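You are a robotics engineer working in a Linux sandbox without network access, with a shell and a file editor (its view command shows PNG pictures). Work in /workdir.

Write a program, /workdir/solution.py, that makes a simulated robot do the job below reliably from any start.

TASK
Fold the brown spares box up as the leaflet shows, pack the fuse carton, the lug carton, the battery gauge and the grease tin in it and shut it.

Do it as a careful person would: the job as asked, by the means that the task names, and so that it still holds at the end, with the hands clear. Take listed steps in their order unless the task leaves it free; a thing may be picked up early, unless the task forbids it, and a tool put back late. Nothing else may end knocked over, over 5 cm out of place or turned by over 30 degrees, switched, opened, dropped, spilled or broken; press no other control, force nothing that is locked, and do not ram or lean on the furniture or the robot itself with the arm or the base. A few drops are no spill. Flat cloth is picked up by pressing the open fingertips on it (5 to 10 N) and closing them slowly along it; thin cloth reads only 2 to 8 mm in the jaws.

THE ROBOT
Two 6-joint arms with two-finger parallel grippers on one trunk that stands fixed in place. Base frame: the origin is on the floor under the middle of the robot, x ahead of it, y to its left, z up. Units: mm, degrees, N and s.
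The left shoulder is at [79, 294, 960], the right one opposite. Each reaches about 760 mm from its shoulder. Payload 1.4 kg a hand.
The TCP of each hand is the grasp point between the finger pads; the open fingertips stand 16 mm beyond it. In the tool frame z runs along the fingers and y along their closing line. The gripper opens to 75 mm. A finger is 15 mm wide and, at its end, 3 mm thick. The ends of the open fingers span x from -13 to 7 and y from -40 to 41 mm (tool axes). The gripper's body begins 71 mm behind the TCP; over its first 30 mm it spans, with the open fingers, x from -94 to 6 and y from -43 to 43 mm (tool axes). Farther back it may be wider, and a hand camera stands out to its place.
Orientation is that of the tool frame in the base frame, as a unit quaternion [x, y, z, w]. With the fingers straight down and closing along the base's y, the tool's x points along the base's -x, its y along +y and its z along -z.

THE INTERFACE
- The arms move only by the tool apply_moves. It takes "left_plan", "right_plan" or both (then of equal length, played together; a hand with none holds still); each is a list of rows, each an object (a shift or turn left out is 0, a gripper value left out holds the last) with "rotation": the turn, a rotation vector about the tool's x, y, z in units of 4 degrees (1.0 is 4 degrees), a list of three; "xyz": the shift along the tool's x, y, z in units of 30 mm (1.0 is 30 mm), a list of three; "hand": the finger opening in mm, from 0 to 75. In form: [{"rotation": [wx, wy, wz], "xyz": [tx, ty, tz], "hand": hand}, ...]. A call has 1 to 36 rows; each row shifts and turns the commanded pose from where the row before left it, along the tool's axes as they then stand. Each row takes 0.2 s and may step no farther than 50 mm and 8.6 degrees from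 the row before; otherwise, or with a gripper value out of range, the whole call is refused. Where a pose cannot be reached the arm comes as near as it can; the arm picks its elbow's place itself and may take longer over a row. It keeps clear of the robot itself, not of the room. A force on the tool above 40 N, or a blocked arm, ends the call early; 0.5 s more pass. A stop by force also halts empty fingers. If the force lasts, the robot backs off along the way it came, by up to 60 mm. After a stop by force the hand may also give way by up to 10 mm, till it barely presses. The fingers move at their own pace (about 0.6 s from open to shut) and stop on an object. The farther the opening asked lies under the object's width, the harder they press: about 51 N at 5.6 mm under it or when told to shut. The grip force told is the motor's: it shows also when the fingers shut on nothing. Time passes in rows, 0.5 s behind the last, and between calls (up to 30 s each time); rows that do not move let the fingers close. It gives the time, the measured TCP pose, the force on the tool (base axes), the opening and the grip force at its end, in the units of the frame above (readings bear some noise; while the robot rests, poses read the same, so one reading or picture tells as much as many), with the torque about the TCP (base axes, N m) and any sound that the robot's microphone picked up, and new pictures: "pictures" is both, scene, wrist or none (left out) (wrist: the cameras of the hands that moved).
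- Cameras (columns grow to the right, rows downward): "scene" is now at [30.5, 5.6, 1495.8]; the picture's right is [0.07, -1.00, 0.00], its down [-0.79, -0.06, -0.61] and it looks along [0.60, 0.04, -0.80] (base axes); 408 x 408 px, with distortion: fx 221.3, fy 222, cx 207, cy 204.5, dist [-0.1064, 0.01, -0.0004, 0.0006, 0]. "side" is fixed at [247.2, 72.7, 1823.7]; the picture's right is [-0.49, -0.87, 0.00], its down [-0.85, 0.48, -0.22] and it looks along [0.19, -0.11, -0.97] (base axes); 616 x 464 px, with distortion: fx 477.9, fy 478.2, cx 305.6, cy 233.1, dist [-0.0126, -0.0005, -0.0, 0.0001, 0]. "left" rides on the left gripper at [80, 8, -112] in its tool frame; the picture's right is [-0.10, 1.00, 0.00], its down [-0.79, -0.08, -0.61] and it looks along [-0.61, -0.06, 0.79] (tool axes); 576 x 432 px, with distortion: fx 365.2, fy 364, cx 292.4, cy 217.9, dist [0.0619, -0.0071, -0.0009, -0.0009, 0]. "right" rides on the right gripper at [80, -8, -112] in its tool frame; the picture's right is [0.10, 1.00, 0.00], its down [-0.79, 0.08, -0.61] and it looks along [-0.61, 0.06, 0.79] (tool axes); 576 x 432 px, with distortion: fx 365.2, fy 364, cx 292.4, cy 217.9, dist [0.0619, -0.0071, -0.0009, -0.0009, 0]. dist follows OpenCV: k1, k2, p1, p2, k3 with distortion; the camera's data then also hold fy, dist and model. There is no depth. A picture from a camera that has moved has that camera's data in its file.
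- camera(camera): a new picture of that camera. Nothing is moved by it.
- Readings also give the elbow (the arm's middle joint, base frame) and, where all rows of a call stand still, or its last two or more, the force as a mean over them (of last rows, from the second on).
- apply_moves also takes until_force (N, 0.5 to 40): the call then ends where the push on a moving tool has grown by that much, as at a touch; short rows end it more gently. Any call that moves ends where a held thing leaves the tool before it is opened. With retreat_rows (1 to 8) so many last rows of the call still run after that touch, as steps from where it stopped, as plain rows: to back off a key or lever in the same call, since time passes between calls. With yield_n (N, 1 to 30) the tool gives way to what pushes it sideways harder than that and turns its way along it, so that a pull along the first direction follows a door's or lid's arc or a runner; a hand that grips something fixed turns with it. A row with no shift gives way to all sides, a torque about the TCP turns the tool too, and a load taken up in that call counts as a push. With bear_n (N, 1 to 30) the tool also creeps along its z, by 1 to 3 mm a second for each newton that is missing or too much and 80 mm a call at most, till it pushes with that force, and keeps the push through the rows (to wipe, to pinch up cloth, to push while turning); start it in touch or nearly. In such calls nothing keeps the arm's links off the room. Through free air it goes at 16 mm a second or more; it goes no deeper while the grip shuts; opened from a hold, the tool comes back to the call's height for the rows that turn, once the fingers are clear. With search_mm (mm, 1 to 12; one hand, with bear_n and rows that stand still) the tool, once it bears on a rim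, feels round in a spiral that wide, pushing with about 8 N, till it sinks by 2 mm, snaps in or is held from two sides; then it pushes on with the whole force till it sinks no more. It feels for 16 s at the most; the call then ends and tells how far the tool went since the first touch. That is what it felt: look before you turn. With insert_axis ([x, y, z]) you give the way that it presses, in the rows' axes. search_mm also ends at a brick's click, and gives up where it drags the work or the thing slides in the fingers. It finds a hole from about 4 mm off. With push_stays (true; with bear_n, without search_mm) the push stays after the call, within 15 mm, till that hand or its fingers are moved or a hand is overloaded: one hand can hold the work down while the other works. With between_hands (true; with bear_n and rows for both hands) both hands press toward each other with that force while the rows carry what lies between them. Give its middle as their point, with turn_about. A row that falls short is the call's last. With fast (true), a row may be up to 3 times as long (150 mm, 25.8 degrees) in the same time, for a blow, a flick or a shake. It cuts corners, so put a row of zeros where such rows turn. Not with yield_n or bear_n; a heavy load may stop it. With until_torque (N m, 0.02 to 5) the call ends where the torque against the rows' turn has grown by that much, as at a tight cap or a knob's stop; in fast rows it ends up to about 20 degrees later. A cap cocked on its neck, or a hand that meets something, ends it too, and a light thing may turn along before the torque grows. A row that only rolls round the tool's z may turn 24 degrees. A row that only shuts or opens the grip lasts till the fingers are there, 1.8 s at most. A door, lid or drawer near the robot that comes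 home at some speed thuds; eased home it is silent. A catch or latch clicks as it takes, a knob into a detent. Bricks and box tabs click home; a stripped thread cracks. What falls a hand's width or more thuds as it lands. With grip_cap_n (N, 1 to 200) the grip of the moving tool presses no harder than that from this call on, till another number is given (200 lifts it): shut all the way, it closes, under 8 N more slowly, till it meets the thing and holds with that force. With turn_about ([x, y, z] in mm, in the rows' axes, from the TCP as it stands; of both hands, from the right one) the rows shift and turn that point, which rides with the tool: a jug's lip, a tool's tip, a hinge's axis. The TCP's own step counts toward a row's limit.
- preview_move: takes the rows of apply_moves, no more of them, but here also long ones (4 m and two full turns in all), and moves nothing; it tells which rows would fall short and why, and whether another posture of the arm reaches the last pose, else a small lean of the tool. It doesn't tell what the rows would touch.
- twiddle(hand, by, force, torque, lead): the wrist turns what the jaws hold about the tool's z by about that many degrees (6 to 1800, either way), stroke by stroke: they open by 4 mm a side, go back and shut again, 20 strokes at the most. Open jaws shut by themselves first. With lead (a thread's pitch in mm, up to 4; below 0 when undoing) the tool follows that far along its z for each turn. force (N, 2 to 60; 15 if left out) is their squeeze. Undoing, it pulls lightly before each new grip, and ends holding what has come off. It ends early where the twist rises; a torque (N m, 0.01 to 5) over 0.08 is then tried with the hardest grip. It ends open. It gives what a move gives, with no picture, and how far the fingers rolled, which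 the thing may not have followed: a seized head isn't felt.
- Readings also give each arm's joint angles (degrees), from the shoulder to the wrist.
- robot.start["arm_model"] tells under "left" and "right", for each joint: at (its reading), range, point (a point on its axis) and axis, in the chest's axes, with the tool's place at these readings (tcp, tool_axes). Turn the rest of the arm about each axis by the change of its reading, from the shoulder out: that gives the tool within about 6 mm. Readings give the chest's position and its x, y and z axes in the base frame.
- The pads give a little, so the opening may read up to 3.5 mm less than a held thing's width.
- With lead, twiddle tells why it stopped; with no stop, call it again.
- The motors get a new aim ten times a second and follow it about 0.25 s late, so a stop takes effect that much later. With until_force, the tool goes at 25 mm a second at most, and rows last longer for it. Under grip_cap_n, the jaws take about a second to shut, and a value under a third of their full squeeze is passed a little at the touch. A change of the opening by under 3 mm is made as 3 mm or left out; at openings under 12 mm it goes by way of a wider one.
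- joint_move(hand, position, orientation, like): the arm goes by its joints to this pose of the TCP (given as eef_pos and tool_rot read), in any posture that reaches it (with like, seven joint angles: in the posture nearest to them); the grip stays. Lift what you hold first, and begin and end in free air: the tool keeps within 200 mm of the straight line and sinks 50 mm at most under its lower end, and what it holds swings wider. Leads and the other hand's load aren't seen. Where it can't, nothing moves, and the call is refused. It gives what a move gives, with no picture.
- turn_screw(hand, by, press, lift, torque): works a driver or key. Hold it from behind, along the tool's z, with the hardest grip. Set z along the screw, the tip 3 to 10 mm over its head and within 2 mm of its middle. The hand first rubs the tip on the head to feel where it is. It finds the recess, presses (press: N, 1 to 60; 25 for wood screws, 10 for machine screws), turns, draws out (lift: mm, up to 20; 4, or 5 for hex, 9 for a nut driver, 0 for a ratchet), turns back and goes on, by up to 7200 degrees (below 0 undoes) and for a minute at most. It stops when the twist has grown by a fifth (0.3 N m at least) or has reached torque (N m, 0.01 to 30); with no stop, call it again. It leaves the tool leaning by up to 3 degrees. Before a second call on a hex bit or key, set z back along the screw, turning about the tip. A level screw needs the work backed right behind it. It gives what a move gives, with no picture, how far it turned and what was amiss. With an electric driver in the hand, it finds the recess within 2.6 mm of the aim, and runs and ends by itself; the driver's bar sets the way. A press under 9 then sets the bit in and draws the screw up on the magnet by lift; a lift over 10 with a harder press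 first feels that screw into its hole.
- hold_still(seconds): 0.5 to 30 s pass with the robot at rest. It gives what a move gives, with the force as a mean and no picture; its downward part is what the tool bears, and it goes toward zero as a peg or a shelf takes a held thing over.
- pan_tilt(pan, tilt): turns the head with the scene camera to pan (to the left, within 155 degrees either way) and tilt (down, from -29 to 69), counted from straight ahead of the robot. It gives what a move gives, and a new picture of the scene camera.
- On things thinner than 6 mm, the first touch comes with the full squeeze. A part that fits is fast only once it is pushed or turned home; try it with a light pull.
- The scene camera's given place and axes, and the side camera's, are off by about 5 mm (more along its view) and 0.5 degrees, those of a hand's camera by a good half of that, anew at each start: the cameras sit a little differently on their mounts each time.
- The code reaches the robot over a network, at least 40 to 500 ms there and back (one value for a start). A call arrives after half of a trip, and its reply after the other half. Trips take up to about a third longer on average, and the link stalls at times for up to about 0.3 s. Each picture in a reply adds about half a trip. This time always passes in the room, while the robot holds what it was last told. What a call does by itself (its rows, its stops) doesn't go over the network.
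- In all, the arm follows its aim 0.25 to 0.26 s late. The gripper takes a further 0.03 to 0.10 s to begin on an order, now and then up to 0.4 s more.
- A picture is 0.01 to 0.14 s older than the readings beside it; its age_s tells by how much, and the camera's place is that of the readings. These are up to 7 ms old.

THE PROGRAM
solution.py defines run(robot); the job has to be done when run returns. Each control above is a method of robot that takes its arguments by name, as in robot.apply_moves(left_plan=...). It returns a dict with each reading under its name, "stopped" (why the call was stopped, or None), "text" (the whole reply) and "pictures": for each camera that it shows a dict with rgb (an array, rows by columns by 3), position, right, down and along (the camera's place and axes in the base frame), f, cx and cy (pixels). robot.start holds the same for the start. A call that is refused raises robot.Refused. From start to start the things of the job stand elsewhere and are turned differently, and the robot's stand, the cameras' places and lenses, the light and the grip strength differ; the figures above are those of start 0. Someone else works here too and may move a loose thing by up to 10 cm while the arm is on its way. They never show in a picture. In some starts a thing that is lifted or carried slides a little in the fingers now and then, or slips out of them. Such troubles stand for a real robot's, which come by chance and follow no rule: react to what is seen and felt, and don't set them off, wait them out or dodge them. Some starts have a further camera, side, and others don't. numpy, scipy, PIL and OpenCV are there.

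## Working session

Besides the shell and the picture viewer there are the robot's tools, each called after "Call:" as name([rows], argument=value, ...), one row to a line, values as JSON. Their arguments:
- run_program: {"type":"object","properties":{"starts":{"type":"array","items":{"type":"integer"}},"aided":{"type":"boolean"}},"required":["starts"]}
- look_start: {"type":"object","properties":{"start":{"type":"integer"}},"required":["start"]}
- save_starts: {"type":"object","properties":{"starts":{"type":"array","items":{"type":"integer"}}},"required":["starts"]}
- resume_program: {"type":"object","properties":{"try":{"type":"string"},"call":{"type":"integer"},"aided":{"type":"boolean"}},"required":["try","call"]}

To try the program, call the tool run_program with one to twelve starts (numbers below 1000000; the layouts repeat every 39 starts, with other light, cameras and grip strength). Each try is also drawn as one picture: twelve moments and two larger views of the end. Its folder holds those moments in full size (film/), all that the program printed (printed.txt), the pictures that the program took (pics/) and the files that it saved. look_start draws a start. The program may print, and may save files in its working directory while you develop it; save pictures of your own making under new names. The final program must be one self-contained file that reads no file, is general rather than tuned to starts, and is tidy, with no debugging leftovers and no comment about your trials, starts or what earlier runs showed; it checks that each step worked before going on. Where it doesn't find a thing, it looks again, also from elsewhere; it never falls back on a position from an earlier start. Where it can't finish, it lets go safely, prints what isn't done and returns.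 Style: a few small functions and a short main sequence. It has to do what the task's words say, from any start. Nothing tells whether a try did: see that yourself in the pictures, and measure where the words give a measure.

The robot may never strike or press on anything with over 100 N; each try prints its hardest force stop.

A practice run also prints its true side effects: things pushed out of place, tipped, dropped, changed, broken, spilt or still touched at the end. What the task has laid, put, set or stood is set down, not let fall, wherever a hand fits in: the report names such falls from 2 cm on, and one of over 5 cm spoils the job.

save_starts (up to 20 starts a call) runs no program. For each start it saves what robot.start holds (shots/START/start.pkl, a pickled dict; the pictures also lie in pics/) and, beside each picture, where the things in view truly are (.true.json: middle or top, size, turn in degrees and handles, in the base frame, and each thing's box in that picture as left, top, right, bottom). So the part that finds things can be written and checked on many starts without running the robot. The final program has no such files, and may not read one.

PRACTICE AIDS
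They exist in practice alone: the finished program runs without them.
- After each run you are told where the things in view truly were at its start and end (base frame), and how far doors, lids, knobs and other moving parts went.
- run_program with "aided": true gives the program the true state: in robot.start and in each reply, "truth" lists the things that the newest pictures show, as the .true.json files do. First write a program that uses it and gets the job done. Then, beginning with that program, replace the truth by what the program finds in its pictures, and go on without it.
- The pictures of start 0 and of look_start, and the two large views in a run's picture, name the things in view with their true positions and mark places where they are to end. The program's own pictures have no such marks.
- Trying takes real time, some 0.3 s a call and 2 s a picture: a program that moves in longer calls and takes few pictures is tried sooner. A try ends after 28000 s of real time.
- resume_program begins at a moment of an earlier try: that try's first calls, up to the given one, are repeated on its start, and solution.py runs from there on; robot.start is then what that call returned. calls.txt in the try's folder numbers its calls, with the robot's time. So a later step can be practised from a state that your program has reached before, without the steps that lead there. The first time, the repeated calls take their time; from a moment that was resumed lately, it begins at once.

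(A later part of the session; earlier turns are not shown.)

```bash
cd /workdir && cat src/j_roll.py
```

```text
class Push(Task):
    """Push panels up and over with one fingertip, while the other hand holds the base down.

    A row is the fingertip's place (inward from the base's crease, up), the hand's outward lean, its opening,
    and its force (inward, up)."""
    ways = [(.15 * abs(tilt) + .1 * abs(x), (x, outer, tilt))
            for x in (0, 25, -25) for outer in (1, -1) for tilt in (0, 15, -15)]

    def step(self, box, way, inward, up, lean, opening=0, push=0, rise=0):
        x, outer, tilt = way
        out, tip = box.way(0, self.end), box.at(x, self.end * (76.5 - inward), up)
        return with_tip(tip, astride(out, outer, tilt, -lean), opening, -outer).pushing(rise * EZ - push * out, tip)


def slope(angle):
    """A direction (inward, up), counted from straight out over the flat blank."""
    return vec(-cosd(angle), sind(angle))


def springy(rest):
    """By how many degrees a crease gives before it takes a new set."""
    return .56 * rest + 17


def crease_moment(rest, angle):
    """In N mm, for one of the long creases."""
    return 240 * np.clip((angle - rest) / springy(rest), 0, 1)


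class Roll(Push):
    """The front wall goes up, and its top and the inner wall over the ears, till the tabs click home."""
    hold, end, result = 15, -1, {'front': 90, 'top': 81, 'inner': 99, ('front ear', 1): 90, ('front ear', -1): 90}
    touches = 'base', *result
    # the angles of front wall, top and inner wall; the fingertip's depth past the edge, the lean and the opening
    STATES = [(12, 0, 0, 17, 25, 0), (30, 0, 0, 17, 25, 0), (50, 0, 0, 16, 22, 10), (70, 0, 0, 15, 18, 30),
              (86, 0, 0, 14, 14, 44), (90, 42, 10, 13, 12, 48), (90, 55, 13, 13, 10, 48), (90, 69, 16, 13, 10, 48),
              (89, 84, 18, 13, 8, 48), (88, 90, 31, 12, 4, 44), (88, 90, 48, 11, -2, 44)]

    def __init__(self, after):
        self.after = after

    def __str__(self):
        return 'rolling the front wall over'

    def done(self, box):
        return box.angles['front'] > 80 and box.angles['top'] + box.angles['inner'] > 120

    def row(self, rests, front, top, inner, depth, lean, opening):
        knee = 48.2 * slope(front)
        edge = knee + 6.7 * slope(front + top) + 46.6 * slope(front + top + inner)
        face = max(front + top + inner, 99 - lean)
        tip = edge - depth * slope(face) - 3 * slope(face + 90)
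        levers = np.array([(-y, x) for x, y in (tip if face > 99 - lean else edge) - np.array([(0, 0), knee])])
        against_ears = np.interp(top + inner, (85, 120), (40, 0))
        force = np.linalg.solve(-levers, (crease_moment(rests[0], front) + against_ears, crease_moment(rests[1], top)))
        return tip[0], max(4, tip[1] + HALF), lean, opening, *force

    def rows(self, box):
        rests = vec(*(box.angles[name] for name in ('front', 'top', 'inner'))) if self.ready() else vec(0, 19, 0)
        loaded = np.minimum(rests + springy(rests) * (.3 + rests[1] / 90) * vec(.4, 1, .8), 90)
        inward, up = self.row(rests, *np.maximum(rests, (0, 10, 0)), 17, 25, 0)[:2]
        return [(inward - 20, up + 45, 25), (inward - 20, up + 6, 25), (inward - 18, up, 25), (inward, up, 25, 0, .7)] + [
            self.row(rests, *np.maximum(state[:3], loaded), *state[3:]) for state in self.STATES if state[0] > rests[0]]

    def path(self, box, way):
        rows = self.rows(box)
        return [self.step(box, way, *row) for row in rows[:1] + rows[:1:-2][::-1] + [(10, 17, -22, 18, 3, -12), (12, 75, 0, 35)]]

    def footing(self, way):
        return [(way[0], y) for y in (-200, 0, 70)]

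    def holds(self, way):
        return [(way[0] + x, y) for y in (25, 45) for x in (0, 25, -25)]

    def do(self, world, arm, way, hold):
        box = approach(world, arm, self.path(world.box, way)[0])

        def go(*rows, pace=6):
            arm.go(*(self.step(box, way, *row) for row in rows), pace=pace)
        go(self.rows(box)[1], pace=15)
        for part in np.split(np.arange(2, len(self.rows(box))), (5, 8, 11)):
            if len(part):
                go(*[self.rows(box)[k] for k in part]); rprobe(world, arm, box, way, self.rows(box)[part[-1]])
        arm.clicked = False
        for _ in range(3):
            arm.grip = 50
            go(*[(10, 17, -10, 15, 4, -4)] * 5, pace=4)
            go((10, 17, -10, 15, 3, -12), (10, 17, -22, 18, 3, -12), pace=4)
            for arm.grip in (25, 14):
                go(*[(10, 17, -22, 18, 3, -12)] * 3)
            if arm.clicked:
                break
            go((10, 17, -10, 15, 4, -2))
        arm.grip = 0
        go((12, 17, -20, 35))
        go((12, 75, 0, 35), pace=12)
        world.before = {} if arm.clicked else {'front': 51, 'top': 48, 'inner': 15}


class Lift(Handle):
    """Raise the lid off the table by its flap."""
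    hold = 10

    def __init__(self, after):
        super().__init__('flap', 0, after)
        self.touches, self.result = ['flap'], {'back': 19, 'lid': 0, 'flap': 46}

    def __str__(self):
        return 'raising the lid'

    def done(self, box):
        return box.angles['back'] + box.angles['lid'] > 14

    def raised(self, box, way, angle, force=1.5, flap=60, moment=0):
        box = box.bent({'back': .85 * angle, 'lid': .15 * angle})
        return self.step(box, way, flap, 3).pushing(force * box.way(0, 0, 1, 'lid'), moment=moment * box.way(1, 0))

    def path(self, box, way):
        return super().path(box, way)[::2] + [self.raised(box, way, angle) for angle in (35, 66)]

    def holds(self, way):
        return [(x, y) for y in (30, 0, 55) for x in (0, 45, -45)]

    def do(self, world, arm, way, hold):
        box = self.take(world, arm, way)
        arm.go(*(self.raised(box, way, angle) for angle in np.linspace(6, 66, 11)), pace=10)
        if box.angles['flap'] > 56:
            arm.go(self.raised(box, way, 64, 2.3, 22, -.22), pace=6)
        arm.go(*(self.raised(box, way, angle, 0, 52) for angle in (54, 42, 30)))
        arm.grip = 0
        arm.go(arm.step.but(opening=55))
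        arm.go(arm.step.back(45))


def by_ridge(back, lid, angle, along):
    """A fingertip's place (inward, up) against a face that leaves the ridge of lid and flap at this angle."""
    return vec(0, HALF) + 48.1 * slope(back) + 143 * slope(back + lid) + along * slope(angle) - 3 * slope(angle + 90)


class Raise(Push):
    """Push the lid on till the back wall stands."""
    hold, end, expected, farthest, result = 10, 1, (20, 0), 116, {'back': 40, 'lid': 8}
    touches = 'back', 'lid', 'flap'
    # the lid's angle from the table, and the hand's lean
    STATES = (40, 45), (62, 40), (84, 32), (102, 25), (116, 25)

    def __init__(self, after):
        self.after = after

    def __str__(self):
        return 'raising the back wall'

    def done(self, box):
        return box.angles['back'] > 32

    def rests(self, box):
        return vec(box.angles['back'], box.angles['lid']) if self.ready() else vec(*self.expected)

    def creases(self, box, angle):
        """How the back wall and the lid share an angle when the lid is pushed."""
        rests = self.rests(box)
        gives = springy(rests) * (1, .8)
        back = min(90, angle - rests[1] - gives[1] * np.clip((angle - rests.sum()) / gives.sum(), 0, 1))
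        return back, angle - back

    def row(self, box, angle, lean, force=0):
        """The fingertip 20 mm under the ridge, pushing square to the lid."""
        tip = by_ridge(*self.creases(box, angle), max(angle, 105 - lean), -20)
        return *tip, lean, 0, *force * slope(max(angle, 50) + 90)

    def rows(self, box):
        rest = self.rests(box).sum()
        inward, up, lean = self.row(box, rest, np.interp(rest, *zip(*self.STATES)))[:3]
        return [(inward - 55, up + 30, lean), (inward - 30, up, lean), (inward, up, lean, 0, .7, 0)] + [
            self.row(box, *state, 1.6) for state in self.STATES if state[0] > rest + 8]

    def path(self, box, way):
        return [self.step(box, way, *row) for row in self.rows(box)]

    def swept(self, box):
        return box.bent(dict(zip(('back', 'lid'), self.creases(box, self.farthest))))

    def holds(self, way):
        return [(x, y) for y in (-10, 2, -22) for x in (0, 40, -40)]

    def push(self, world, arm, way):
        box = approach(world, arm, self.path(world.box, way)[0])
        arm.go(*Raise.path(self, box, way), pace=8)
        return box

    def do(self, world, arm, way, hold):
        box = self.push(world, arm, way)
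        arm.go(*(self.step(box, way, *self.row(box, *state)) for state in self.STATES[3:0:-1]))
        arm.go(arm.step.but(box.way(0, 45, 15)))


class Tuck(Push):
    """An upright finger bends the flap of the lowered lid by its edge, till that stands inside the front wall."""
    end, touches, lid, FLAPS = 1, list(PANELS), 152, (30, 60, 74, 86, 97)
    ways = [(.15 * abs(tilt), (0, outer, tilt)) for outer in (1, -1) for tilt in (0, 15, -15, 30, -30)]

    def at(self, box, way, flap):
        flap = max(flap, box.angles['flap'])
        inward, up = by_ridge(89, self.lid - 89, self.lid + flap, 39.4)
        force = .72 * crease_moment(box.angles['flap'], flap) / 39.4 / max(.5, -sind(self.lid + flap))
        return self.step(box, way, inward, max(up - 22, 58), -6, 0, -force)

    def path(self, box, way):
        steps = [self.at(box, way, flap) for flap in self.FLAPS]
        return [steps[0].but(box.way(0, -30, 40)), steps[0].but(box.way(0, -14))] + steps


class Shut(Raise):
    """Bring the lid down with a fingertip on its middle, and press it home while the other hand tucks the flap in."""
    touches = 'back', 'lid', 'flap', 'top', 'inner', 'front', ('wing', 1), ('wing', -1)
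    ways = [way for way in Push.ways if not way[1][0]]
    expected, farthest, held, result = (40, 7), 125, -5, {'back': 88, 'lid': 93, 'flap': 86}
    # the lid's angle, and the force on it (inward, up)
    DOWN = (116, 3, -1.5), (125, 2.2, -3.5), (140, 1.5, -2.6), (Tuck.lid, 1, -2.3)

    def __str__(self):
        return 'shutting the lid'

    def done(self, box):
        return box.angles['back'] + box.angles['lid'] > 172

    def on_lid(self, box, way, angle, push, rise):
        return self.step(box, way, *by_ridge(*self.creases(box, angle), angle, -76), np.interp(angle, (125, 155), (25, 38)), 0, push, rise)

    def path(self, box, way):
        rows = self.DOWN + ((Tuck.lid, 5, -7), (174, 5, -13), (182, 2, -16))
        return super().path(box, way) + [self.on_lid(box, way, *row) for row in rows]

    def limits(self, world, places):
        return way_rooms(world, Tuck(), places).max(2)[:, ::-1, None]

    def holds(self, way):
        return [(x, y, 19) for y in (-20, -34) for x in (-32, 32, -48, 48)]

    def tucking_way(self, world, arm, anchor):
        tuck, i = Tuck(), world.arms.index(arm)
        near = [apart(arm, stack(tuck.path(world.box, way)), world.other(arm), anchor).min() for _, way in tuck.ways]
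        rooms = np.minimum(way_rooms(world, tuck, vec(*world.box.place)[None])[0, i], np.add(near, 12))
        return tuck.ways[np.argmax(rooms - tuck.costs()[i])][1]

    def tuck(self, box, arm, way, helper, steps):
        """The hands squeeze lid and flap together, and the lid goes down; gives whether the flap's edge went in."""
        trim, lag = ZERO, arm.pose().tip() - arm.step.tip()

        def squeeze(step, angle, down, further=0):
            force = (step.force + .17 * trim) @ box.R[:, 1]
            play({arm: [self.on_lid(box, way, angle, 1 + .7 * force, -down - .7 * force)],
                  helper: [step.but(trim).pushing(step.force + .4 * (down - 3) * EZ)]}, 4)
            slid, high = ((arm.pose().tip() - arm.step.tip() - lag) @ box.R)[1:]
            short = (step.tip() - helper.pose().tip()) @ box.R + (further + slid - np.clip(slid, -2, 3)) * EY
            probe(WORLD, arm, box, way[1], helper, np.r_[short, slid, high, force])
            return short, high
        helper.go(*steps[1:3], pace=8)
        for step in steps[3:]:
            for _ in range(6):
                short, _ = squeeze(step, Tuck.lid, 2.3)
                enough = short[1] < (2 if step is steps[-1] else 7)
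                trim = trim + box.way(0, np.clip(short[1], -5, 7 * (not enough)), np.clip(short[2], -5, 5))
                if enough:
                    break
        for further in np.arange(6) * 1.2:
            short, high = squeeze(step, 174, 9, further)
            if high < 6:
                return True
            trim = trim + box.way(0, np.clip(short[1] + 1.2, 0, 6))
        return False

    def do(self, world, arm, way, hold):
        globals()['WORLD'] = world
        box, helper = self.push(world, arm, way), world.other(arm)
        *down, anchor, _, _ = self.path(box, way)[-len(self.DOWN) - 3:]
        arm.go(*down[:2], pace=6)
        helper.go(helper.step.but(), pace=4)
        helper.go(helper.step.back(55))
        world.box = self.swept(box)
        helper_way = self.tucking_way(world, helper, anchor)
        travel(world, helper, Tuck().path(box, helper_way)[0])
        arm.go(*down[2:], pace=6)
        world.box = box.bent({'back': 89, 'lid': Tuck.lid - 89})
        box = box.moved(*world.look(helper).place)
        probe(world, arm, box, way[1], helper)
        steps = Tuck().path(box, helper_way)
        inside = self.tuck(box, arm, way, helper, steps)
        play({arm: [self.on_lid(box, way, 174, 2, -10)], helper: [helper.step.but(box.way(0, -8, 4))]}, 5)
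        helper.go(steps[0])
        probe(world, arm, box, way[1], helper)
        if inside:
            arm.go(*[self.on_lid(box, way, 182, 2, -16)] * 4, pace=4)
        probe(world, arm, box, way[1], helper)
        park(world, helper)
        if not inside:
            arm.go(*(step.but() for step in down[::-1]), down[0].but(box.way(0, 50, 20)), pace=8)
            world.box = box.bent({'back': 52, 'lid': 50})
            raise Trouble('the flap did not go in')
        lift_off(arm)
```

```bash
cd /workdir && cat src/k_items.py src/l_pack.py src/m_work.py src/n_start.py src/z_main.py
```

```text
# ---------------------------------------------------------------- the items
# name: length, width and height; its place in the box (x, y, yaw)

ITEMS = {'fuse carton': ((70, 45, 18), (-43, -19, 90)), 'lug carton': ((65, 48, 20), (43, -21, 90)),
         'battery gauge': ((58, 42, 20), (-41, 45, 0)), 'grease tin': ((50, 50, 19), (43, 43, 90))}


def likeness(view, name, pixel):
    """From -3 to 3: how much each pixel has an item's colour; lettering is filled in."""
    red, green, blue = np.moveaxis(view.rgb / (view.rgb.sum(2, keepdims=True) + 30), 2, 0)
    lime = 2 * green - red - blue - .045
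    like = {'fuse carton': (red - green - .17) / .11, 'grease tin': least(lime / .04, (red - green - .015) / .025),
            'lug carton': least(lime / .05, (green - red + .01) / .03),
            'battery gauge': np.log((62 + 33 * (1.5 - abs(red - blue) / .04).clip(0, 1)) / (view.rgb.max(2) + 4)) / .35}[name]
    like, letters = (like + 0 * view.brown).clip(-3, 3).astype(np.float32), np.ones((int(3 / pixel) + 5 | 1,) * 2)
    return np.maximum(like, cv2.morphologyEx(np.nan_to_num(like, nan=-3), cv2.MORPH_CLOSE, letters))


class Item:
    """A thing to pack, and where it lies."""

    def __init__(self, name, x, y, yaw, floor=TABLE):
        self.name, self.floor, self.size = name, floor, vec(*ITEMS[name][0])
        self.x, self.y, self.yaw = self.place = vec(x, y, yaw)
        self.round = self.size[0] == self.size[1]

    def rim(self):
        """Points round the item's outline, and the way out at each."""
        if self.round:
            out = turned(np.arange(0, 360, 10)[:, None] * EZ)[..., 0]
            return out * self.size[0] / 2, out
        out = np.repeat([EX, EY, -EX, -EY], 9, axis=0)
        return (out + cross(EZ, out) * np.tile(np.linspace(-.85, .85, 9), 4)[:, None]) * self.size / 2, out

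    def balls(self):
        rim, out = self.rim()
        return with_radii(placed(self.place[None], rim - 9 * out)[0] + (self.floor + 11) * EZ, 11)

    def fitted(self, view, reach, turn=90):
        """The item where its outline best fits a picture, within a reach of this place, and how well (0 to 1)."""
        pixel, turn = norm(view.t - (self.x, self.y, self.floor)) / view.f[0], 0 if self.round else turn
        like, (rim, out), best = likeness(view, self.name, pixel), self.rim(), self.place
        for part in (1, .3, .1, .03):
            steps = np.linspace(-part, part, 13 if part == 1 else 7)
            tried = best + np.array(list(itertools.product(reach * steps, reach * steps, np.unique(turn * steps))))
            P, n = placed(tried, rim) + self.floor * EZ, placed(tried, out, True)
            P[..., 2] += self.size[2] * (dot(view.t - P, n) < 0)
            d = max(pixel, reach * part / 6, 1)
            inner, near_in, near_out, outer = (sample(like, view.pixels(P + k * d * n)) for k in (-1.3, -.5, .5, 1.3))
            fit = least(inner + .7, (inner - outer) / 1.3, .8).clip(-.3) + .2 * (near_in - near_out).clip(-1, 1)
            score = np.nan_to_num(fit, nan=.3).mean(1)
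            best = tried[score.argmax()]
        return Item(self.name, *best, self.floor), score.max()

    def width(self, turn):
        return self.size[int(turn % 180 == 0)]

    def turns(self, width=None):
        """The hand's turns against the item at which the jaws can take it, or take it across this width."""
        return [turn for turn in range(0, 360, 30 if self.round else 90)
                if self.width(turn) < 66 and width in (None, self.width(turn))]

    def grasp(self, way, spare=0, up=0):
        """The hand about the item: turned against it, tilted about the closing line, and wider by spare."""
        turn, tilt = way
        R = turned((self.yaw + turn) * EZ) @ turned(tilt * EY) @ DOWN
        contact = vec(self.x, self.y, self.floor + 11.5 + 4 * abs(sind(tilt)) + up)
        return Step(contact - R @ vec(-1, 0, 9), R, min(75, self.width(turn) + spare))


def spot_item(view, name, allowed):
    """The best place for an item anywhere on these cells of the table, and how well it fits there."""
    like = likeness(view, name, (view.t[2] - TABLE) / view.f[0])
    like = np.nan_to_num(sample(like, view.pixels(GRID + 14 * EZ)) + .3).clip(0, 1)
    like = cv2.morphologyEx(like, cv2.MORPH_CLOSE, np.ones((7, 7)))
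    score, found = (2 * cv2.blur(like, (11, 11)) - 1.5 * cv2.blur(like, (27, 27))) * allowed, []
    for _ in range(5):
        i, j = np.unravel_index(score.argmax(), score.shape)
        found.append(Item(name, *GRID[i, j, :2], 0).fitted(view, 18))
        score[max(i - 12, 0):i + 13, max(j - 12, 0):j + 13] = 0
    return max(found, key=lambda option: option[1])


def find_item(views, table, name, last):
    """An item where it was last seen, or else anywhere in these views; None if it is not seen."""
    options = itertools.chain((last.fitted(view, 12, 30) for view in views[:1] if last),
                              (spot_item(view, name, table.before_leaflet(GRID)) for view in views))
    return next((item for item, fit in options if fit > .66), None)
def other_items(world, item):
    return np.array([other.balls() for other in world.items.values() if other.name != item.name])


def grasp_rooms(world, item, ways):
    """The room that each arm has to take or set down an item in each of these ways."""
    steps = stack([stack([item.grasp(way, 24, up) for up in (0, 75)]) for way in ways])
    others, hands = other_items(world, item), hand_balls(*steps.parts[:3])
    fixed = 3 * np.minimum(world.box.gap(hands, world.box.flat()), gap(hands, others) + 2)
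    return np.array([np.minimum(fixed, arm_room(world, arm, steps, items=others)).min(-1) for arm in world.arms])


def pick(world, arm, name, ways):
    """Take an item in the best of these ways, and lift it; gives the way."""
    for _ in range(4):
        item = world.items[name]
        rooms = grasp_rooms(world, item, ways)[world.arms.index(arm)]
        if rooms.max() < 0:
            break
        way = ways[rooms.argmax()]
        travel(world, arm, item.grasp(way, 40, 75))
        seen = world.look_at(arm, item)
        if norm((seen.place - item.place) * (1, 1, .5)) < 20:
            arm.go(seen.grasp(way, 24, 25), pace=15)
            arm.go(seen.grasp(way, 24), pace=5)
            arm.grip = 22
            arm.wait(7)
            arm.go(seen.grasp(way, 0, 75), pace=10)
            check_grip(arm, item, way)
            del world.items[name]
            return way
    raise Trouble('the %s could not be picked up' % name)


def check_grip(arm, item, way):
    if abs(arm.width + 1 - item.width(way[0])) > 5:
        raise Trouble('the %s is not in the fingers' % item.name)


def held_shift(world, arm, item, way):
    """How far a carried item has slid from the middle of the jaws."""
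    check_grip(arm, item, way)
    shift = arm.pose().p - item.grasp(way).p
    held = Item(item.name, *(item.place + shift * (1, 1, 0)), item.floor + shift[2])
    seen, fit = held.fitted(HandView(arm), 14, 6)
    along = turned((item.yaw + way[0]) * EZ)[:, 0]
    print(' held', (seen.place - held.place).round(), '%.2f' % fit, arm.width, end='')
    return along * ((seen.place - held.place) @ along) * (fit > .42)


def set_down(arm, item, way, slid):
    """Lower a held item till it stands, and let go."""
    item = Item(item.name, *(item.place - slid), item.floor)
    arm.go(item.grasp(way, 0, 75), item.grasp(way, 0, 28), pace=12)
    arm.go(item.grasp(way, 0, -2), pace=4)
    check_grip(arm, item, way)
    standing = arm.pose().p[2] < arm.step.p[2] + 12
    if standing:
        arm.grip = 0
        arm.go(item.grasp(way, 10), pace=3)
        arm.wait(2)
    arm.go(item.grasp(way, 10, 30), item.grasp(way, 10, 75), pace=12)
    return standing


class Pack(Task):
    """Carry an item to its place in the box."""
    touches, TILTS = ['base'], (0, 15, -15, 30, -30)

    def __init__(self, world, name, after):
        self.world, self.name, self.after = world, name, after
        self.item = self.berth(Box(0, 0, 0))
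        self.ways = [(.2 * abs(tilt), (turn - self.item.yaw, tilt)) for turn in (90, 270) for tilt in self.TILTS]

    def __str__(self):
        return 'packing the ' + self.name

    def done(self, box):
        return self.name in self.world.packed

    def berth(self, box):
        x, y, yaw = ITEMS[self.name][1]
        return Item(self.name, *box.at(x, y)[:2], box.yaw + yaw, TABLE + 2 * HALF)

    def path(self, box, way):
        return [self.berth(box).grasp(way, 10, up) for up in (75, 30, 0)]

    def picks(self, way):
        return [(turn, way[1]) for turn in self.item.turns(self.item.width(way[0]))]

    def limits(self, world, places):
        return np.transpose([grasp_rooms(world, world.items[self.name], self.picks(way)).max(1) for _, way in self.ways])

    def awkward(self, item):
        return grasp_rooms(self.world, item, self.picks(self.ways[0][1])).max() < AMPLE

    def holds_already(self, item):
        """Whether the item lies in the box: at its place, or where no hand can get at it."""
        box = self.world.box
        off, place = item.place - self.berth(box).place, (vec(item.x, item.y, 0) - box.t) @ box.R
        return (abs(place[:2]) < (85, 62)).all() and (norm(off[:2]) < 12 or self.awkward(item))

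    def do(self, world, arm, way, _):
        pick(world, arm, self.name, self.picks(way))
        travel(world, arm, self.path(world.box, way)[0], 25)
        for _ in range(3):
            berth = self.berth(world.look(arm))
            if set_down(arm, berth, way, held_shift(world, arm, berth, way)):
                break
        else:
            raise Trouble('the %s does not go into the box' % self.name)
        arm.go(berth.grasp(way, 40, 75))
        seen, fit = berth.fitted(HandView(arm), 20, 20)
        print(' packed', ((seen.place - berth.place) @ world.box.R).round(), '%.2f' % fit, end='')
        if fit > .42:
            world.packed.add(self.name)


def set_aside(world, arm, ways, there, way):
    pick(world, arm, there.name, ways)
    travel(world, arm, there.grasp(way, 0, 75), 25)
    set_down(arm, there, way, ZERO)
    park(world, arm)


def drawing_near(world, item):
    """A move that draws an item toward an arm and away from the box, or None."""
    top, root = vec(item.x, item.y, TABLE + item.size[2]), ROOTS['left' if item.y > world.box.y else 'right']
    shifts, others = 80 * turned(np.arange(0, 360, 20)[:, None] * EZ)[..., 0], other_items(world, item)
    ends = with_radii(top + shifts, 40)[:, None]
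    merit = least(world.box.gap(ends), gap(ends, others) + 50, top[0] + shifts[:, 0] - world.table.edge, 110)
    shift = shifts[np.argmax(merit - norm(top + shifts - root).clip(480))]
    grip = best_tow(world, top[None], shift, others)
    return grip and partial(tow, world, *grip, shift)


def clearing(world, item, path):
    """A move that takes an item within easy reach and out of the way of the box on this path, or None."""
    ways = [(turn, tilt) for turn in item.turns() for tilt in (0, 15, -15, 30, -30, 45, -45)]
    rooms = grasp_rooms(world, item, ways)
    if rooms.max() < ENOUGH:
        return drawing_near(world, item)
    i, k = np.unravel_index((rooms - [.3 * abs(tilt) for _, tilt in ways] + 99 * (rooms >= ENOUGH)).argmax(), rooms.shape)
    arm, ways = world.arms[i], [(turn, ways[k][1]) for turn in item.turns(item.width(ways[k][0]))]
    spots = GRID[::8, ::8][world.free[::8, ::8]]
    clear = world.box.moved(0, 0, 0).gap(unplaced(path, with_radii(spots, 46)[None])[:, :, None]).min(0)
    clear = np.minimum(clear, gap(with_radii(spots, 0)[:, None], other_items(world, item)))
    merit = np.minimum(clear, 150) + .3 * abs(spots[:, 1]) - abs(norm((spots - arm.root)[:, :2]) - 380)
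    for need, spot in itertools.product((AMPLE, ENOUGH), [spots[k] for k in np.argsort(-merit) if clear[k] > 55][:15]):
        for yaw in range(0, 180, 30):
            there = Item(item.name, *spot[:2], yaw)
            room = grasp_rooms(world, there, ways)[i]
            if room.max() > need and (need < AMPLE or not Pack(world, item.name, []).awkward(there)):
                return partial(set_aside, world, arm, ways, there, ways[room.argmax()])


def all_tasks(world):
    lifts = [Pinch(('side', s), 48, 35, 24) for s in (1, -1)]
    sides = [Wall(lift.name, 82, [lift], .8, 2) for lift in lifts]
    ears = [Ear((name, s), 78, sides) for name in ('front ear', 'back ear') for s in (1, -1)]
    top = TopPinch(ears[:2])
    front = Roll([top])
    starts = [Pinch(name, 39.2, 33, 15, [front]) for name in (('wing', 1), ('wing', -1), 'flap')]
    wings = [Wall(start.name, 82, [start], 1, 20) for start in starts[:2]]
    lift = Lift(ears + starts + wings)
    back = Raise([lift])
    packs = [Pack(world, name, [back]) for name in ITEMS]
    return lifts + sides + ears + [top, front] + starts + wings + [lift, back] + packs + [Shut(packs)]
# ---------------------------------------------------------------- the job

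class World:
    """The robot, and what it knows of the things before it."""

    def __init__(self, robot):
        self.robot, self.arms = robot, [Arm(robot, side) for side in ROOTS]
        for arm in self.arms:
            arm.pair = self.arms
        self.gains = self.head = self.table = self.box = self.free = None
        self.items, self.packed, self.heading, self.before, self.rng = {}, set(), [], {}, np.random.default_rng(0)

    def other(self, arm):
        return self.arms[arm is self.arms[0]]

    def view(self, arm=None):
        """A new picture of a hand's camera, or else the head's, with the arms blanked out."""
        view = HandView(arm) if arm else View(shoot(self.robot, 'scene'), self.gains)
        view.table_edge = self.table.edge
        if self.head and not arm:
            view.R, view.t = self.head
        for other in self.arms:
            if other is not arm:
                view.hide(other.balls(other.pose()))
        return view

    def views(self):
        return [self.view()] + [self.view(arm) for arm in self.arms]

    def more_views(self):
        """Pictures from hands held over the box."""
        views = []
        for arm in self.arms:
            for step in viewpoints(self, arm, 3):
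                travel(self, arm, step)
                views.append(self.view(arm))
            park(self, arm)
        return views

    def survey(self):
        """Find the box, its folds and the items anew, with the arms parked."""
        views = self.views()
        box = find_box(views, self.table, self.box, self.before) or find_box(self.views(), self.table, self.box, self.before)
        if not box:
            raise Trouble('the box cannot be made out')
        self.box, self.before = box, {}
        for name in [name for name in ITEMS if name not in self.packed]:
            last = self.items.get(name)
            item = find_item(views, self.table, name, last) or last or find_item(self.more_views(), self.table, name, last)
            if not item:
                raise Trouble('the %s is nowhere to be seen' % name)
            self.items[name] = item
            if Pack(self, name, []).holds_already(item):
                self.packed.add(self.items.pop(name).name)
        self.free = free_cells(views[0], self.table, self.item_balls())

    def look(self, arm):
        """The box's place as a hand close to it sees it."""
        raised = {name: 2 for name, angle in self.box.angles.items() if abs(angle) > 3}
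        seen = fit_box([self.view(arm)], self.box, (2.5, .6), (1, .2), raised, (24, 16, 10, 6, 4, 3))
        if agrees(seen):
            self.box = self.box.moved(*seen.place)
        elif not agrees(fit_box([self.view()], self.box, (1, .3), (1, .1), reaches=(2, 2))):
            raise Trouble('the box is not where it was')
        return self.box

    def look_at(self, arm, item):
        """Where a loose item lies, as the hand over it sees it."""
        view = HandView(arm)
        seen, fit = item.fitted(view, 24, 45)
        if fit < .7:
            seen, fit = spot_item(view, item.name, norm(GRID[..., :2] - item.place[:2]) < 150)
        print(' look_at', (seen.place - item.place).round(), '%.2f' % fit, end='')
        if fit < .55:
            del self.items[item.name]
            raise Trouble('the %s is not where it was' % item.name)
        self.items[item.name] = seen = Item(item.name, seen.x, seen.y, item.yaw + wrap(2 * (seen.yaw - item.yaw)) / 2 * (not item.round))
        return seen

    def item_balls(self):
        return np.array([(item.x, item.y, TABLE - 8, 46) for item in self.items.values()]).reshape(-1, 4)


def go_home(world):
    """From the start's posture, straight to where the arms are parked."""
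    paths = {arm: np.linspace(arm.angles(arm.step), arm.angles(arm.home), 9)[1:] for arm in world.arms}
    play({arm: [Step(*chain(arm.root, q)[:2], 75) for q in path] for arm, path in paths.items()}, 32)


def let_go(world):
    """Open the hands, lift them clear and park them."""
    for arm in world.arms:
        if norm(arm.step.p - arm.home.p) > 10:
            arm.grip, opening = 0, min(75, arm.width + 16 * (arm.width > 1))
            for distance, pace in ((0, 12), (25, 12), (25, 30)):
                with suppress(Trouble):
                    arm.go(arm.step.back(distance).but(.4 * distance * EZ, opening), pace=pace)
    park(world, *world.arms)


def perform(world, task, i, k, hold):
    arm, holder = world.arms[i], world.arms[1 - i]
    world.heading, task.tried = [], task.tried + ((i, k),)
    world.before = {name: world.box.angles[name] for name in task.result}
    if hold:
        press_down(world, holder, hold)
    task.do(world, arm, task.ways[k][1], hold)
    world.box = world.box.bent(task.result)
    park(world, arm)
    if holder.step.force.any():
        lift_off(holder)
    park(world, holder)


def moves(world, tasks):
    """What could be done next, best first: a task that is due, or moving a thing so that one can be done."""
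    due, start = [task for task in tasks if task.ready()], vec(*world.box.place)
    for task in due:
        plan = best_plan(world, world.box, task, ENOUGH)
        yield plan and partial(perform, world, task, *plan)
    for task in due:
        if isinstance(task, Pack) and task.awkward(world.items[task.name]):
            yield clearing(world, world.items[task.name], start[None])
    routes, shoves = Routes(world), []
    kept = [1] if world.heading and 25 < routes.far[1] < np.inf else []
    for k in itertools.chain(kept, itertools.islice(good_places(world, tasks, routes), 14)):
        path = routes.path(k)
        move, part = sliding(world, path) or (None, None)
        if move:
            rooms = lying_room(world, part)[2]
            blocking = list(itertools.compress(world.items.values(), (rooms[1:] < 0).any(0) | (rooms[-1] < 40)))
            world.heading = [path[-1]] if blocking or len(part) < len(path) else []
            yield clearing(world, blocking[0], path[::-2]) if blocking else move
            shoves.append(move)
    world.heading = []
    yield from shoves


def unfinished(world, tasks):
    """The tasks that are neither seen to be done nor overtaken by a later one that is."""
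    for task in reversed(tasks):
        task.finished = task.done(world.box) or any(later.finished for later in tasks if task in later.after)
    return [task for task in tasks if not task.finished]


def work(world, tasks):
    """Look, do the next thing that is due, and look again; what goes wrong is tried anew."""
    for _ in range(120):
        world.survey()
        pending = unfinished(world, tasks)
        if not pending or any(len(task.tried) >= task.tries for task in pending):
            return
        move = next(filter(None, moves(world, pending)), None)
        if not move:
            raise Trouble('the arms cannot reach for ' + str(pending[0]))
        note(world, move)
        try:
            move()
        except Trouble as trouble:
            print(' again:', trouble, end='')
            let_go(world)
def find_blank(world):
    """Find the flat blank in the head's picture, and set that camera's pose by it."""
    for _ in range(3):
        world.head = None
        view = world.view()
        rough = locate(view, world.table, Box(400, 0, 0), range(-180, 180, 3))
        world.box = fit_box([view], rough, (10, 3), (5, .5), reaches=(8, 6, 4, 3, 3))
        world.head = view.R, view.t
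        if agrees(world.box) and world.box.support > 120:
            return
    raise Trouble('the blank is not to be seen')


def prepare(world):
    """Find the table, the blank and the items, and learn where the arms truly are."""
    picture = shoot(world.robot, 'scene')
    world.gains = white_balance(picture)
    world.table = Table(View(picture, world.gains))
    find_blank(world)
    view = world.view()
    world.items = {name: item for name in ITEMS for item in [find_item([view], world.table, name, None)] if item}
    for arm in world.arms:
        arm.gains = white_balance(shoot(world.robot, arm.side))
        for _ in range(3):
            lay = vec(*world.box.place)
            misfit = calibrate(world, arm)
            world.box = find_box([world.view()], world.table, world.box, {}) or world.box
            if misfit < 1.5 and slide_length(lay, vec(*world.box.place)) < 6:
                break
        else:
            raise Trouble('the %s arm could not be calibrated' % arm.side)
def run(robot):
    world = World(robot)
    tasks = all_tasks(world)
    try:
        go_home(world)
        prepare(world)
        work(world, tasks)
    except Trouble as trouble:
        print('Stopped:', trouble)
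    try:
        let_go(world)
    except Trouble as trouble:
        print('The arms could not be parked:', trouble)
    left = [str(task) for task in tasks if not task.finished]
    print('Not done: ' + ', '.join(left) if left else 'The box is folded, packed and shut.')
```

```bash
cd /workdir && cat dev/common.py dev/t14.py dev/t27.py dev/build.py dev/q; cat dev/ed.py
```

```text
import pickle,os,time
np.set_printoptions(suppress=True,linewidth=200,precision=1)
SHORT={'inner wall':'iw','wall top':'wt','front wall':'fw','right front ear':'rfe','left front ear':'lfe','right back ear':'rbe','left back ear':'lbe','right side':'rs','left side':'ls','back wall':'bw','lid':'lid','lid flap':'flap','right lid wing':'rw','left lid wing':'lw'}
KEY={'iw':'inner','wt':'top','fw':'front','rfe':('front ear',1),'lfe':('front ear',-1),'rbe':('back ear',1),'lbe':('back ear',-1),'rs':('side',1),'ls':('side',-1),'bw':'back','lid':'lid','flap':'flap','rw':('wing',1),'lw':('wing',-1)}
ITEM_NAMES=('fuse carton','lug carton','battery gauge','grease tin')
def things(o):
    t=o.get('truth'); t=t if isinstance(t,list) else t['things']
    return {x['name'].replace('brown spares box','').strip():x for x in t}
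LAST={}; SEEN={}
def mine(t):
    a,b=LAST.get('frame',(ZERO,ZERO)); d=wrap(b[2]-a[2]); return b+turned(d*EZ)@vec(*(t['centre'][:2]-a[:2]),0)+EZ*(t['yaw']+d-b[2])
def true_box():
    T=LAST; return Box(*mine(T['']),{KEY[v]:T[k]['now'] for k,v in SHORT.items() if k in T})
PLACE=[ZERO]
def report(tag='',full=False):
    T=LAST; now={v:round(T[k]['now']) for k,v in SHORT.items() if k in T}; p=vec(*T['']['centre'][:2],T['']['yaw'])
    ch=[f"{v}={a}" for v,a in now.items() if abs(a-SEEN.get(v,0))>1.5 or full and a]; SEEN.update({v:a for v,a in now.items() if abs(a-SEEN.get(v,0))>1.5})
    if norm((p-PLACE[0])*(1,1,2))>3 or full: ch.insert(0,'%d,%d,%d'%tuple(p)); PLACE[0]=p
    print(' %s[%s%s]'%(tag,' '.join(ch),' tilt%s'%T['']['tilt'] if T['']['tilt'] else ''),end='')
def show(world,tag='',cam=None,full=False):
    world.robot.camera(camera=cam or ('side' if world.side else 'scene')); report(tag,full); return true_box()
def packed_view(view):
    pic=view.pic
    return dict(pic={**pic,'rgb':cv2.imencode('.png',pic['rgb'])[1]},R=view.start[0],t=view.start[1],hidden=np.packbits(np.isnan(view.brown)),gains=view.gains,side=view.side)
def keep(world,kind,views,old,before,**more):
    b=true_box()
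    pickle.dump(dict(kind=kind,views=[packed_view(v) for v in views],prior=(old.place,old.angles),true=(b.place,b.angles),before=before,found=(world.box.place,world.box.angles),
        items={n:mine(LAST[n]) for n in ITEM_NAMES if n in LAST},doing=getattr(world,'doing',''),table=world.table.__dict__,**more),open('look_%04d.pkl'%world.robot.n,'wb'))
def extra(o,n=150):
    return ' | '.join(l for l in o['text'].split('\n') if not l.startswith(('time','left_','right_','chest','head','left joints','right joints','stops so far')))[:n]
def say(arm,box,tag=''):
    s=arm.pose(); print(tag,arm.side[0],'tip',(s.tip()-box.t)@box.R,'err',(s.tip()-arm.step.tip())@box.R,turn_of(s.R@arm.step.R.T)@box.R,'w %.1f'%arm.width,'g%.0f'%arm.reply[arm.side+'_gripper_force'],extra(arm.reply),end='')
def describe(world,move):
    f,a=move.func,move.args
    if f is perform:
        _,task,i,k,h=a; arm,way=world.arms[i],task.ways[k][1]; return 'DO %s %s %s %s'%(task,arm.side[0],np.hstack(way).round().astype(int),'' if h is None else ((h.tip()-world.box.t)@world.box.R).round())
    if f is slide: return 'SLIDE %s %s %s'%(a[2].side[0],a[1].name[1],a[-1][-1].round())
    if f is tow: return 'TOW %s %s %s'%(a[1].side[0],a[2].tip().round(),a[3].round())
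    return 'ASIDE %s %s'%(a[3].name,a[3].place)
def note(world,move):
    world.doing=describe(world,move); print('\n%d t%.0f'%(world.robot.n,max(a.reply['time'] for a in world.arms)),world.doing,end='')
    if getattr(world,'auto',None): save(world)
def near_yaw(b,old): return b.moved(b.x,b.y,old.yaw+wrap(b.yaw-old.yaw)) if old else b
def probe(world,arm,box,rear,helper,short=None):
    robot=world.robot
    robot.camera(camera='side' if world.side else 'scene')
    T=LAST; b=true_box(); s=arm.pose(); at=lambda p:((p-b.t)@b.R)[1:].round()
    print('\n  %d'%robot.n,' '.join('%s%.0f'%(SHORT[k]*(k in robot.fresh) or '?',T[k]['now']) for k in ('back wall','lid','lid flap')),'box',((b.t-box.t)@box.R)[:2].round(),'%.0f'%wrap(b.yaw-box.yaw),
        'A',at(s.tip()),'B',at(helper.pose().tip()),'edge',at(b.at(0,307,HALF,'flap')),'' if short is None else short.round(),end='')
RealWorld=World
class World(RealWorld):
    shot=[]
    def __init__(s,robot):
        RealWorld.__init__(s,robot); s.side='side' in robot.start['pictures']; s.auto=True
    def view(s,arm=None):
        v=RealWorld.view(s,arm); v.pic=s.robot.pic; v.start=v.R,v.t; v.gains=arm.gains if arm else s.gains; v.side=arm and arm.side; s.shot=s.shot[-11:]+[v]; return v
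    def look(s,arm):
        s.shot=[]; old=s.box
        try: return RealWorld.look(s,arm)
        finally: keep(s,'look',s.shot,old,s.before); d=(s.box.t-true_box().t)@s.box.R; print(' L%d,%d%s'%(round(d[0]),round(d[1]),'?'*(len(s.shot)-1)),end='')
    def survey(s):
        s.shot=[]; old,before=s.box,s.before
        try: RealWorld.survey(s)
        finally:
            keep(s,'survey',s.shot,old,before); report(); t=true_box(); b=s.box; d=(b.t-t.t)@b.R; dy=wrap(b.yaw-t.yaw)
            off=['%s=%.0f'%(v,b.angles[k]) for v,k in KEY.items() if abs(b.angles[k]-t.angles[k])>5 or k in before and v not in('iw',) and len(before)==1 and abs(b.angles[k]-t.angles[k])>3]
            if norm(d[:2])>4 or abs(dy)>1.5: off.insert(0,'e%.0f,%.0f,%.0f'%(d[0],d[1],dy))
            for n,i in s.items.items():
                if n in LAST and norm((i.place-mine(LAST[n]))[:2])>14: off.append('%s off %.0f'%(n[:3],norm((i.place-mine(LAST[n]))[:2])))
            if len(s.shot)>3: off.append('views%d'%len(s.shot))
            if off: print(' {%s}'%' '.join(off),end='')
_calibrate=calibrate
def calibrate(world,arm):
    m=_calibrate(world,arm); print(' cal %s %.2f'%(arm.side[0],m),end=''); return m
class Counted:
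    def __init__(s,r): s.r=r; s.n=0; s.bad=0; s.start=r.start; s.Refused=r.Refused
    def __getattr__(s,k):
        f=getattr(s.r,k)
        def g(**kw):
            s.n+=1; o=f(**kw)
            if k=='camera':
                s.pic=o['pictures'][kw['camera']]
                if o.get('truth'): s.fresh=things(o); LAST.update(s.fresh)
            if o.get('stopped') or (k!='preview_move' and 'out of reach' in o.get('text','')) or 'leant' in o.get('text',''):
                left='left the tool' in (o.get('stopped') or ''); print(' ~' if left else ' !!%d %s'%(s.n,extra(o,150).replace('approached as far as the arm can','').replace('the force on the tool passed its limit at','').replace('(the readings are from after the stop)','').split('; the comm')[0]),end=''); s.bad+=not left; assert s.bad<15
            for sound in ('click','thud','crack'):
                if sound in o.get('text',''): print(' *'+sound,end='')
            return o
        return g
def save(world):
    r=world.robot; d=[{k:(v.parts if isinstance(v,Step) else v) for k,v in a.__dict__.items() if k not in('robot','path','pair')} for a in world.arms]
    for x in d: x['reply']={k:v for k,v in x['reply'].items() if k!='pictures'}
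    os.makedirs('/workdir/dev/ck',exist_ok=True); b=world.box
    W=dict(gains=world.gains,side=world.side,head=world.head,packed=world.packed,heading=world.heading)
    pickle.dump((d,dict(LAST),r.n,world.table.__dict__,W,(b.place,b.angles),{n:i.place for n,i in world.items.items()},[t.tried for t in TASKS]),open('/workdir/dev/ck/%s_%d.pkl'%(os.path.basename(os.getcwd()).replace('_start','s'),r.n),'wb'))
TASKS=[]
def restore(robot,name):
    d,last,n,T,W,box,items,tried=pickle.load(open('/workdir/dev/ck/%s.pkl'%name,'rb')); LAST.update(last); robot.n=n
    w=World.__new__(World); w.robot=robot; w.arms=[]; w.before={}; w.rng=np.random.default_rng(n); w.auto=True; w.table=Table.__new__(Table); w.table.__dict__.update(T); w.__dict__.update(W)
    w.box=Box(*box[0],box[1]); w.items={n:Item(n,*p) for n,p in items.items()}
    for x in d:
        a=Arm.__new__(Arm); a.__dict__.update(x); a.robot=robot; a.step=Step(*x['step']); a.home=Step(*x['home']); a.parked=a.balls(a.home,HAND_OUTLINE)[2:]; w.arms.append(a); a.pair=w.arms
    TASKS[:]=all_tasks(w)
    for t,k in zip(TASKS,tried): t.tried=k
    return w
def begin(robot):
    w=World(robot); TASKS[:]=all_tasks(w); go_home(w); prepare(w); t=vec(*true_box().place); LAST['frame']=t,vec(*w.box.place); print(' frame',(w.box.place-t).round(1),'edge',w.table.edge,end=''); return w
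def run(robot):
    try: trial(Counted(robot))
    except Exception:
        import traceback; traceback.print_exc(file=__import__('sys').stdout)
    print('\n'*2500)
def rprobe(world,arm,box,way,row):
    robot=world.robot; robot.camera(camera='side' if world.side else 'scene'); T=LAST
    tip=(arm.pose().tip(-way[1])-box.t)@box.R; p=vec(tip[1]+76.5,tip[2])
    print(' <%d,%d|%s>'%(*(p-row[:2]).round(),','.join('%.0f%s'%(T[k]['now'],'?'*(k not in robot.fresh)) for k in ('front wall','wall top','inner wall'))),end='')
def trial(robot):
    w=begin(robot); count=[0]
    def limited(world,move,f=note):
        f(world,move); count[0]+=move.func is not perform
        assert count[0]<26 and (move.func is not perform or len(move.args[1].tried)<(8 if isinstance(move.args[1],Pinch) else 3)) and world.arms[0].reply['time']<2500
    globals()['note']=limited
    work(w,TASKS); print(); show(w,'end',full=True)
def trial(robot):
    w=restore(robot,'070s12_688'); count=[0]
    def limited(world,move,f=note):
        f(world,move); count[0]+=move.func is not perform
        assert count[0]<6 and (move.func is not perform or len(move.args[1].tried)<2)
    globals()['note']=limited
    work(w,TASKS); print(); show(w,'end',full=True)
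import glob,sys
parts=[open(f).read().strip('\n') for f in sorted(glob.glob('/workdir/src/[a-y]_*.py'))]
parts+=[open(f).read().strip('\n') for f in (['/workdir/dev/common.py',sys.argv[1]] if len(sys.argv)>1 else ['/workdir/src/z_main.py'])]
open('/workdir/solution.py','w').write('\n\n\n'.join(parts)+'\n')
#!/bin/bash
# q RUN START [width]
/workdir/dev/p ${3:-170} $1_start$2 | grep -v '^ *File\|^ *\^\|^ *~\|^ *[a-z_]*(.*)$\|Traceback\|try: trial\|assert count\|^left 1\|^right 1' | sed 's/DO //; s/lifting the/P/; s/folding the/F/; s/again: a move was cut short: stopped in row [0-9]* ([a-z]* hand): the force[^[]*/AGAIN /; s/stopped in row/row/; s/\. / /g'
def sub(f,a,b,n=1):
    p='/workdir/src/'+f if '/' not in f else '/workdir/'+f
    s=open(p).read(); assert a in s,(f,a); assert n==0 or s.count(a)==1,(f,a,s.count(a)); open(p,'w').write(s.replace(a,b))
def cut(f,a,b,new):
    p='/workdir/src/'+f if '/' not in f else '/workdir/'+f
    s=open(p).read(); i=s.index(a); j=s.index(b,i) if b else len(s); open(p,'w').write(s[:i]+new+s[j:])
```

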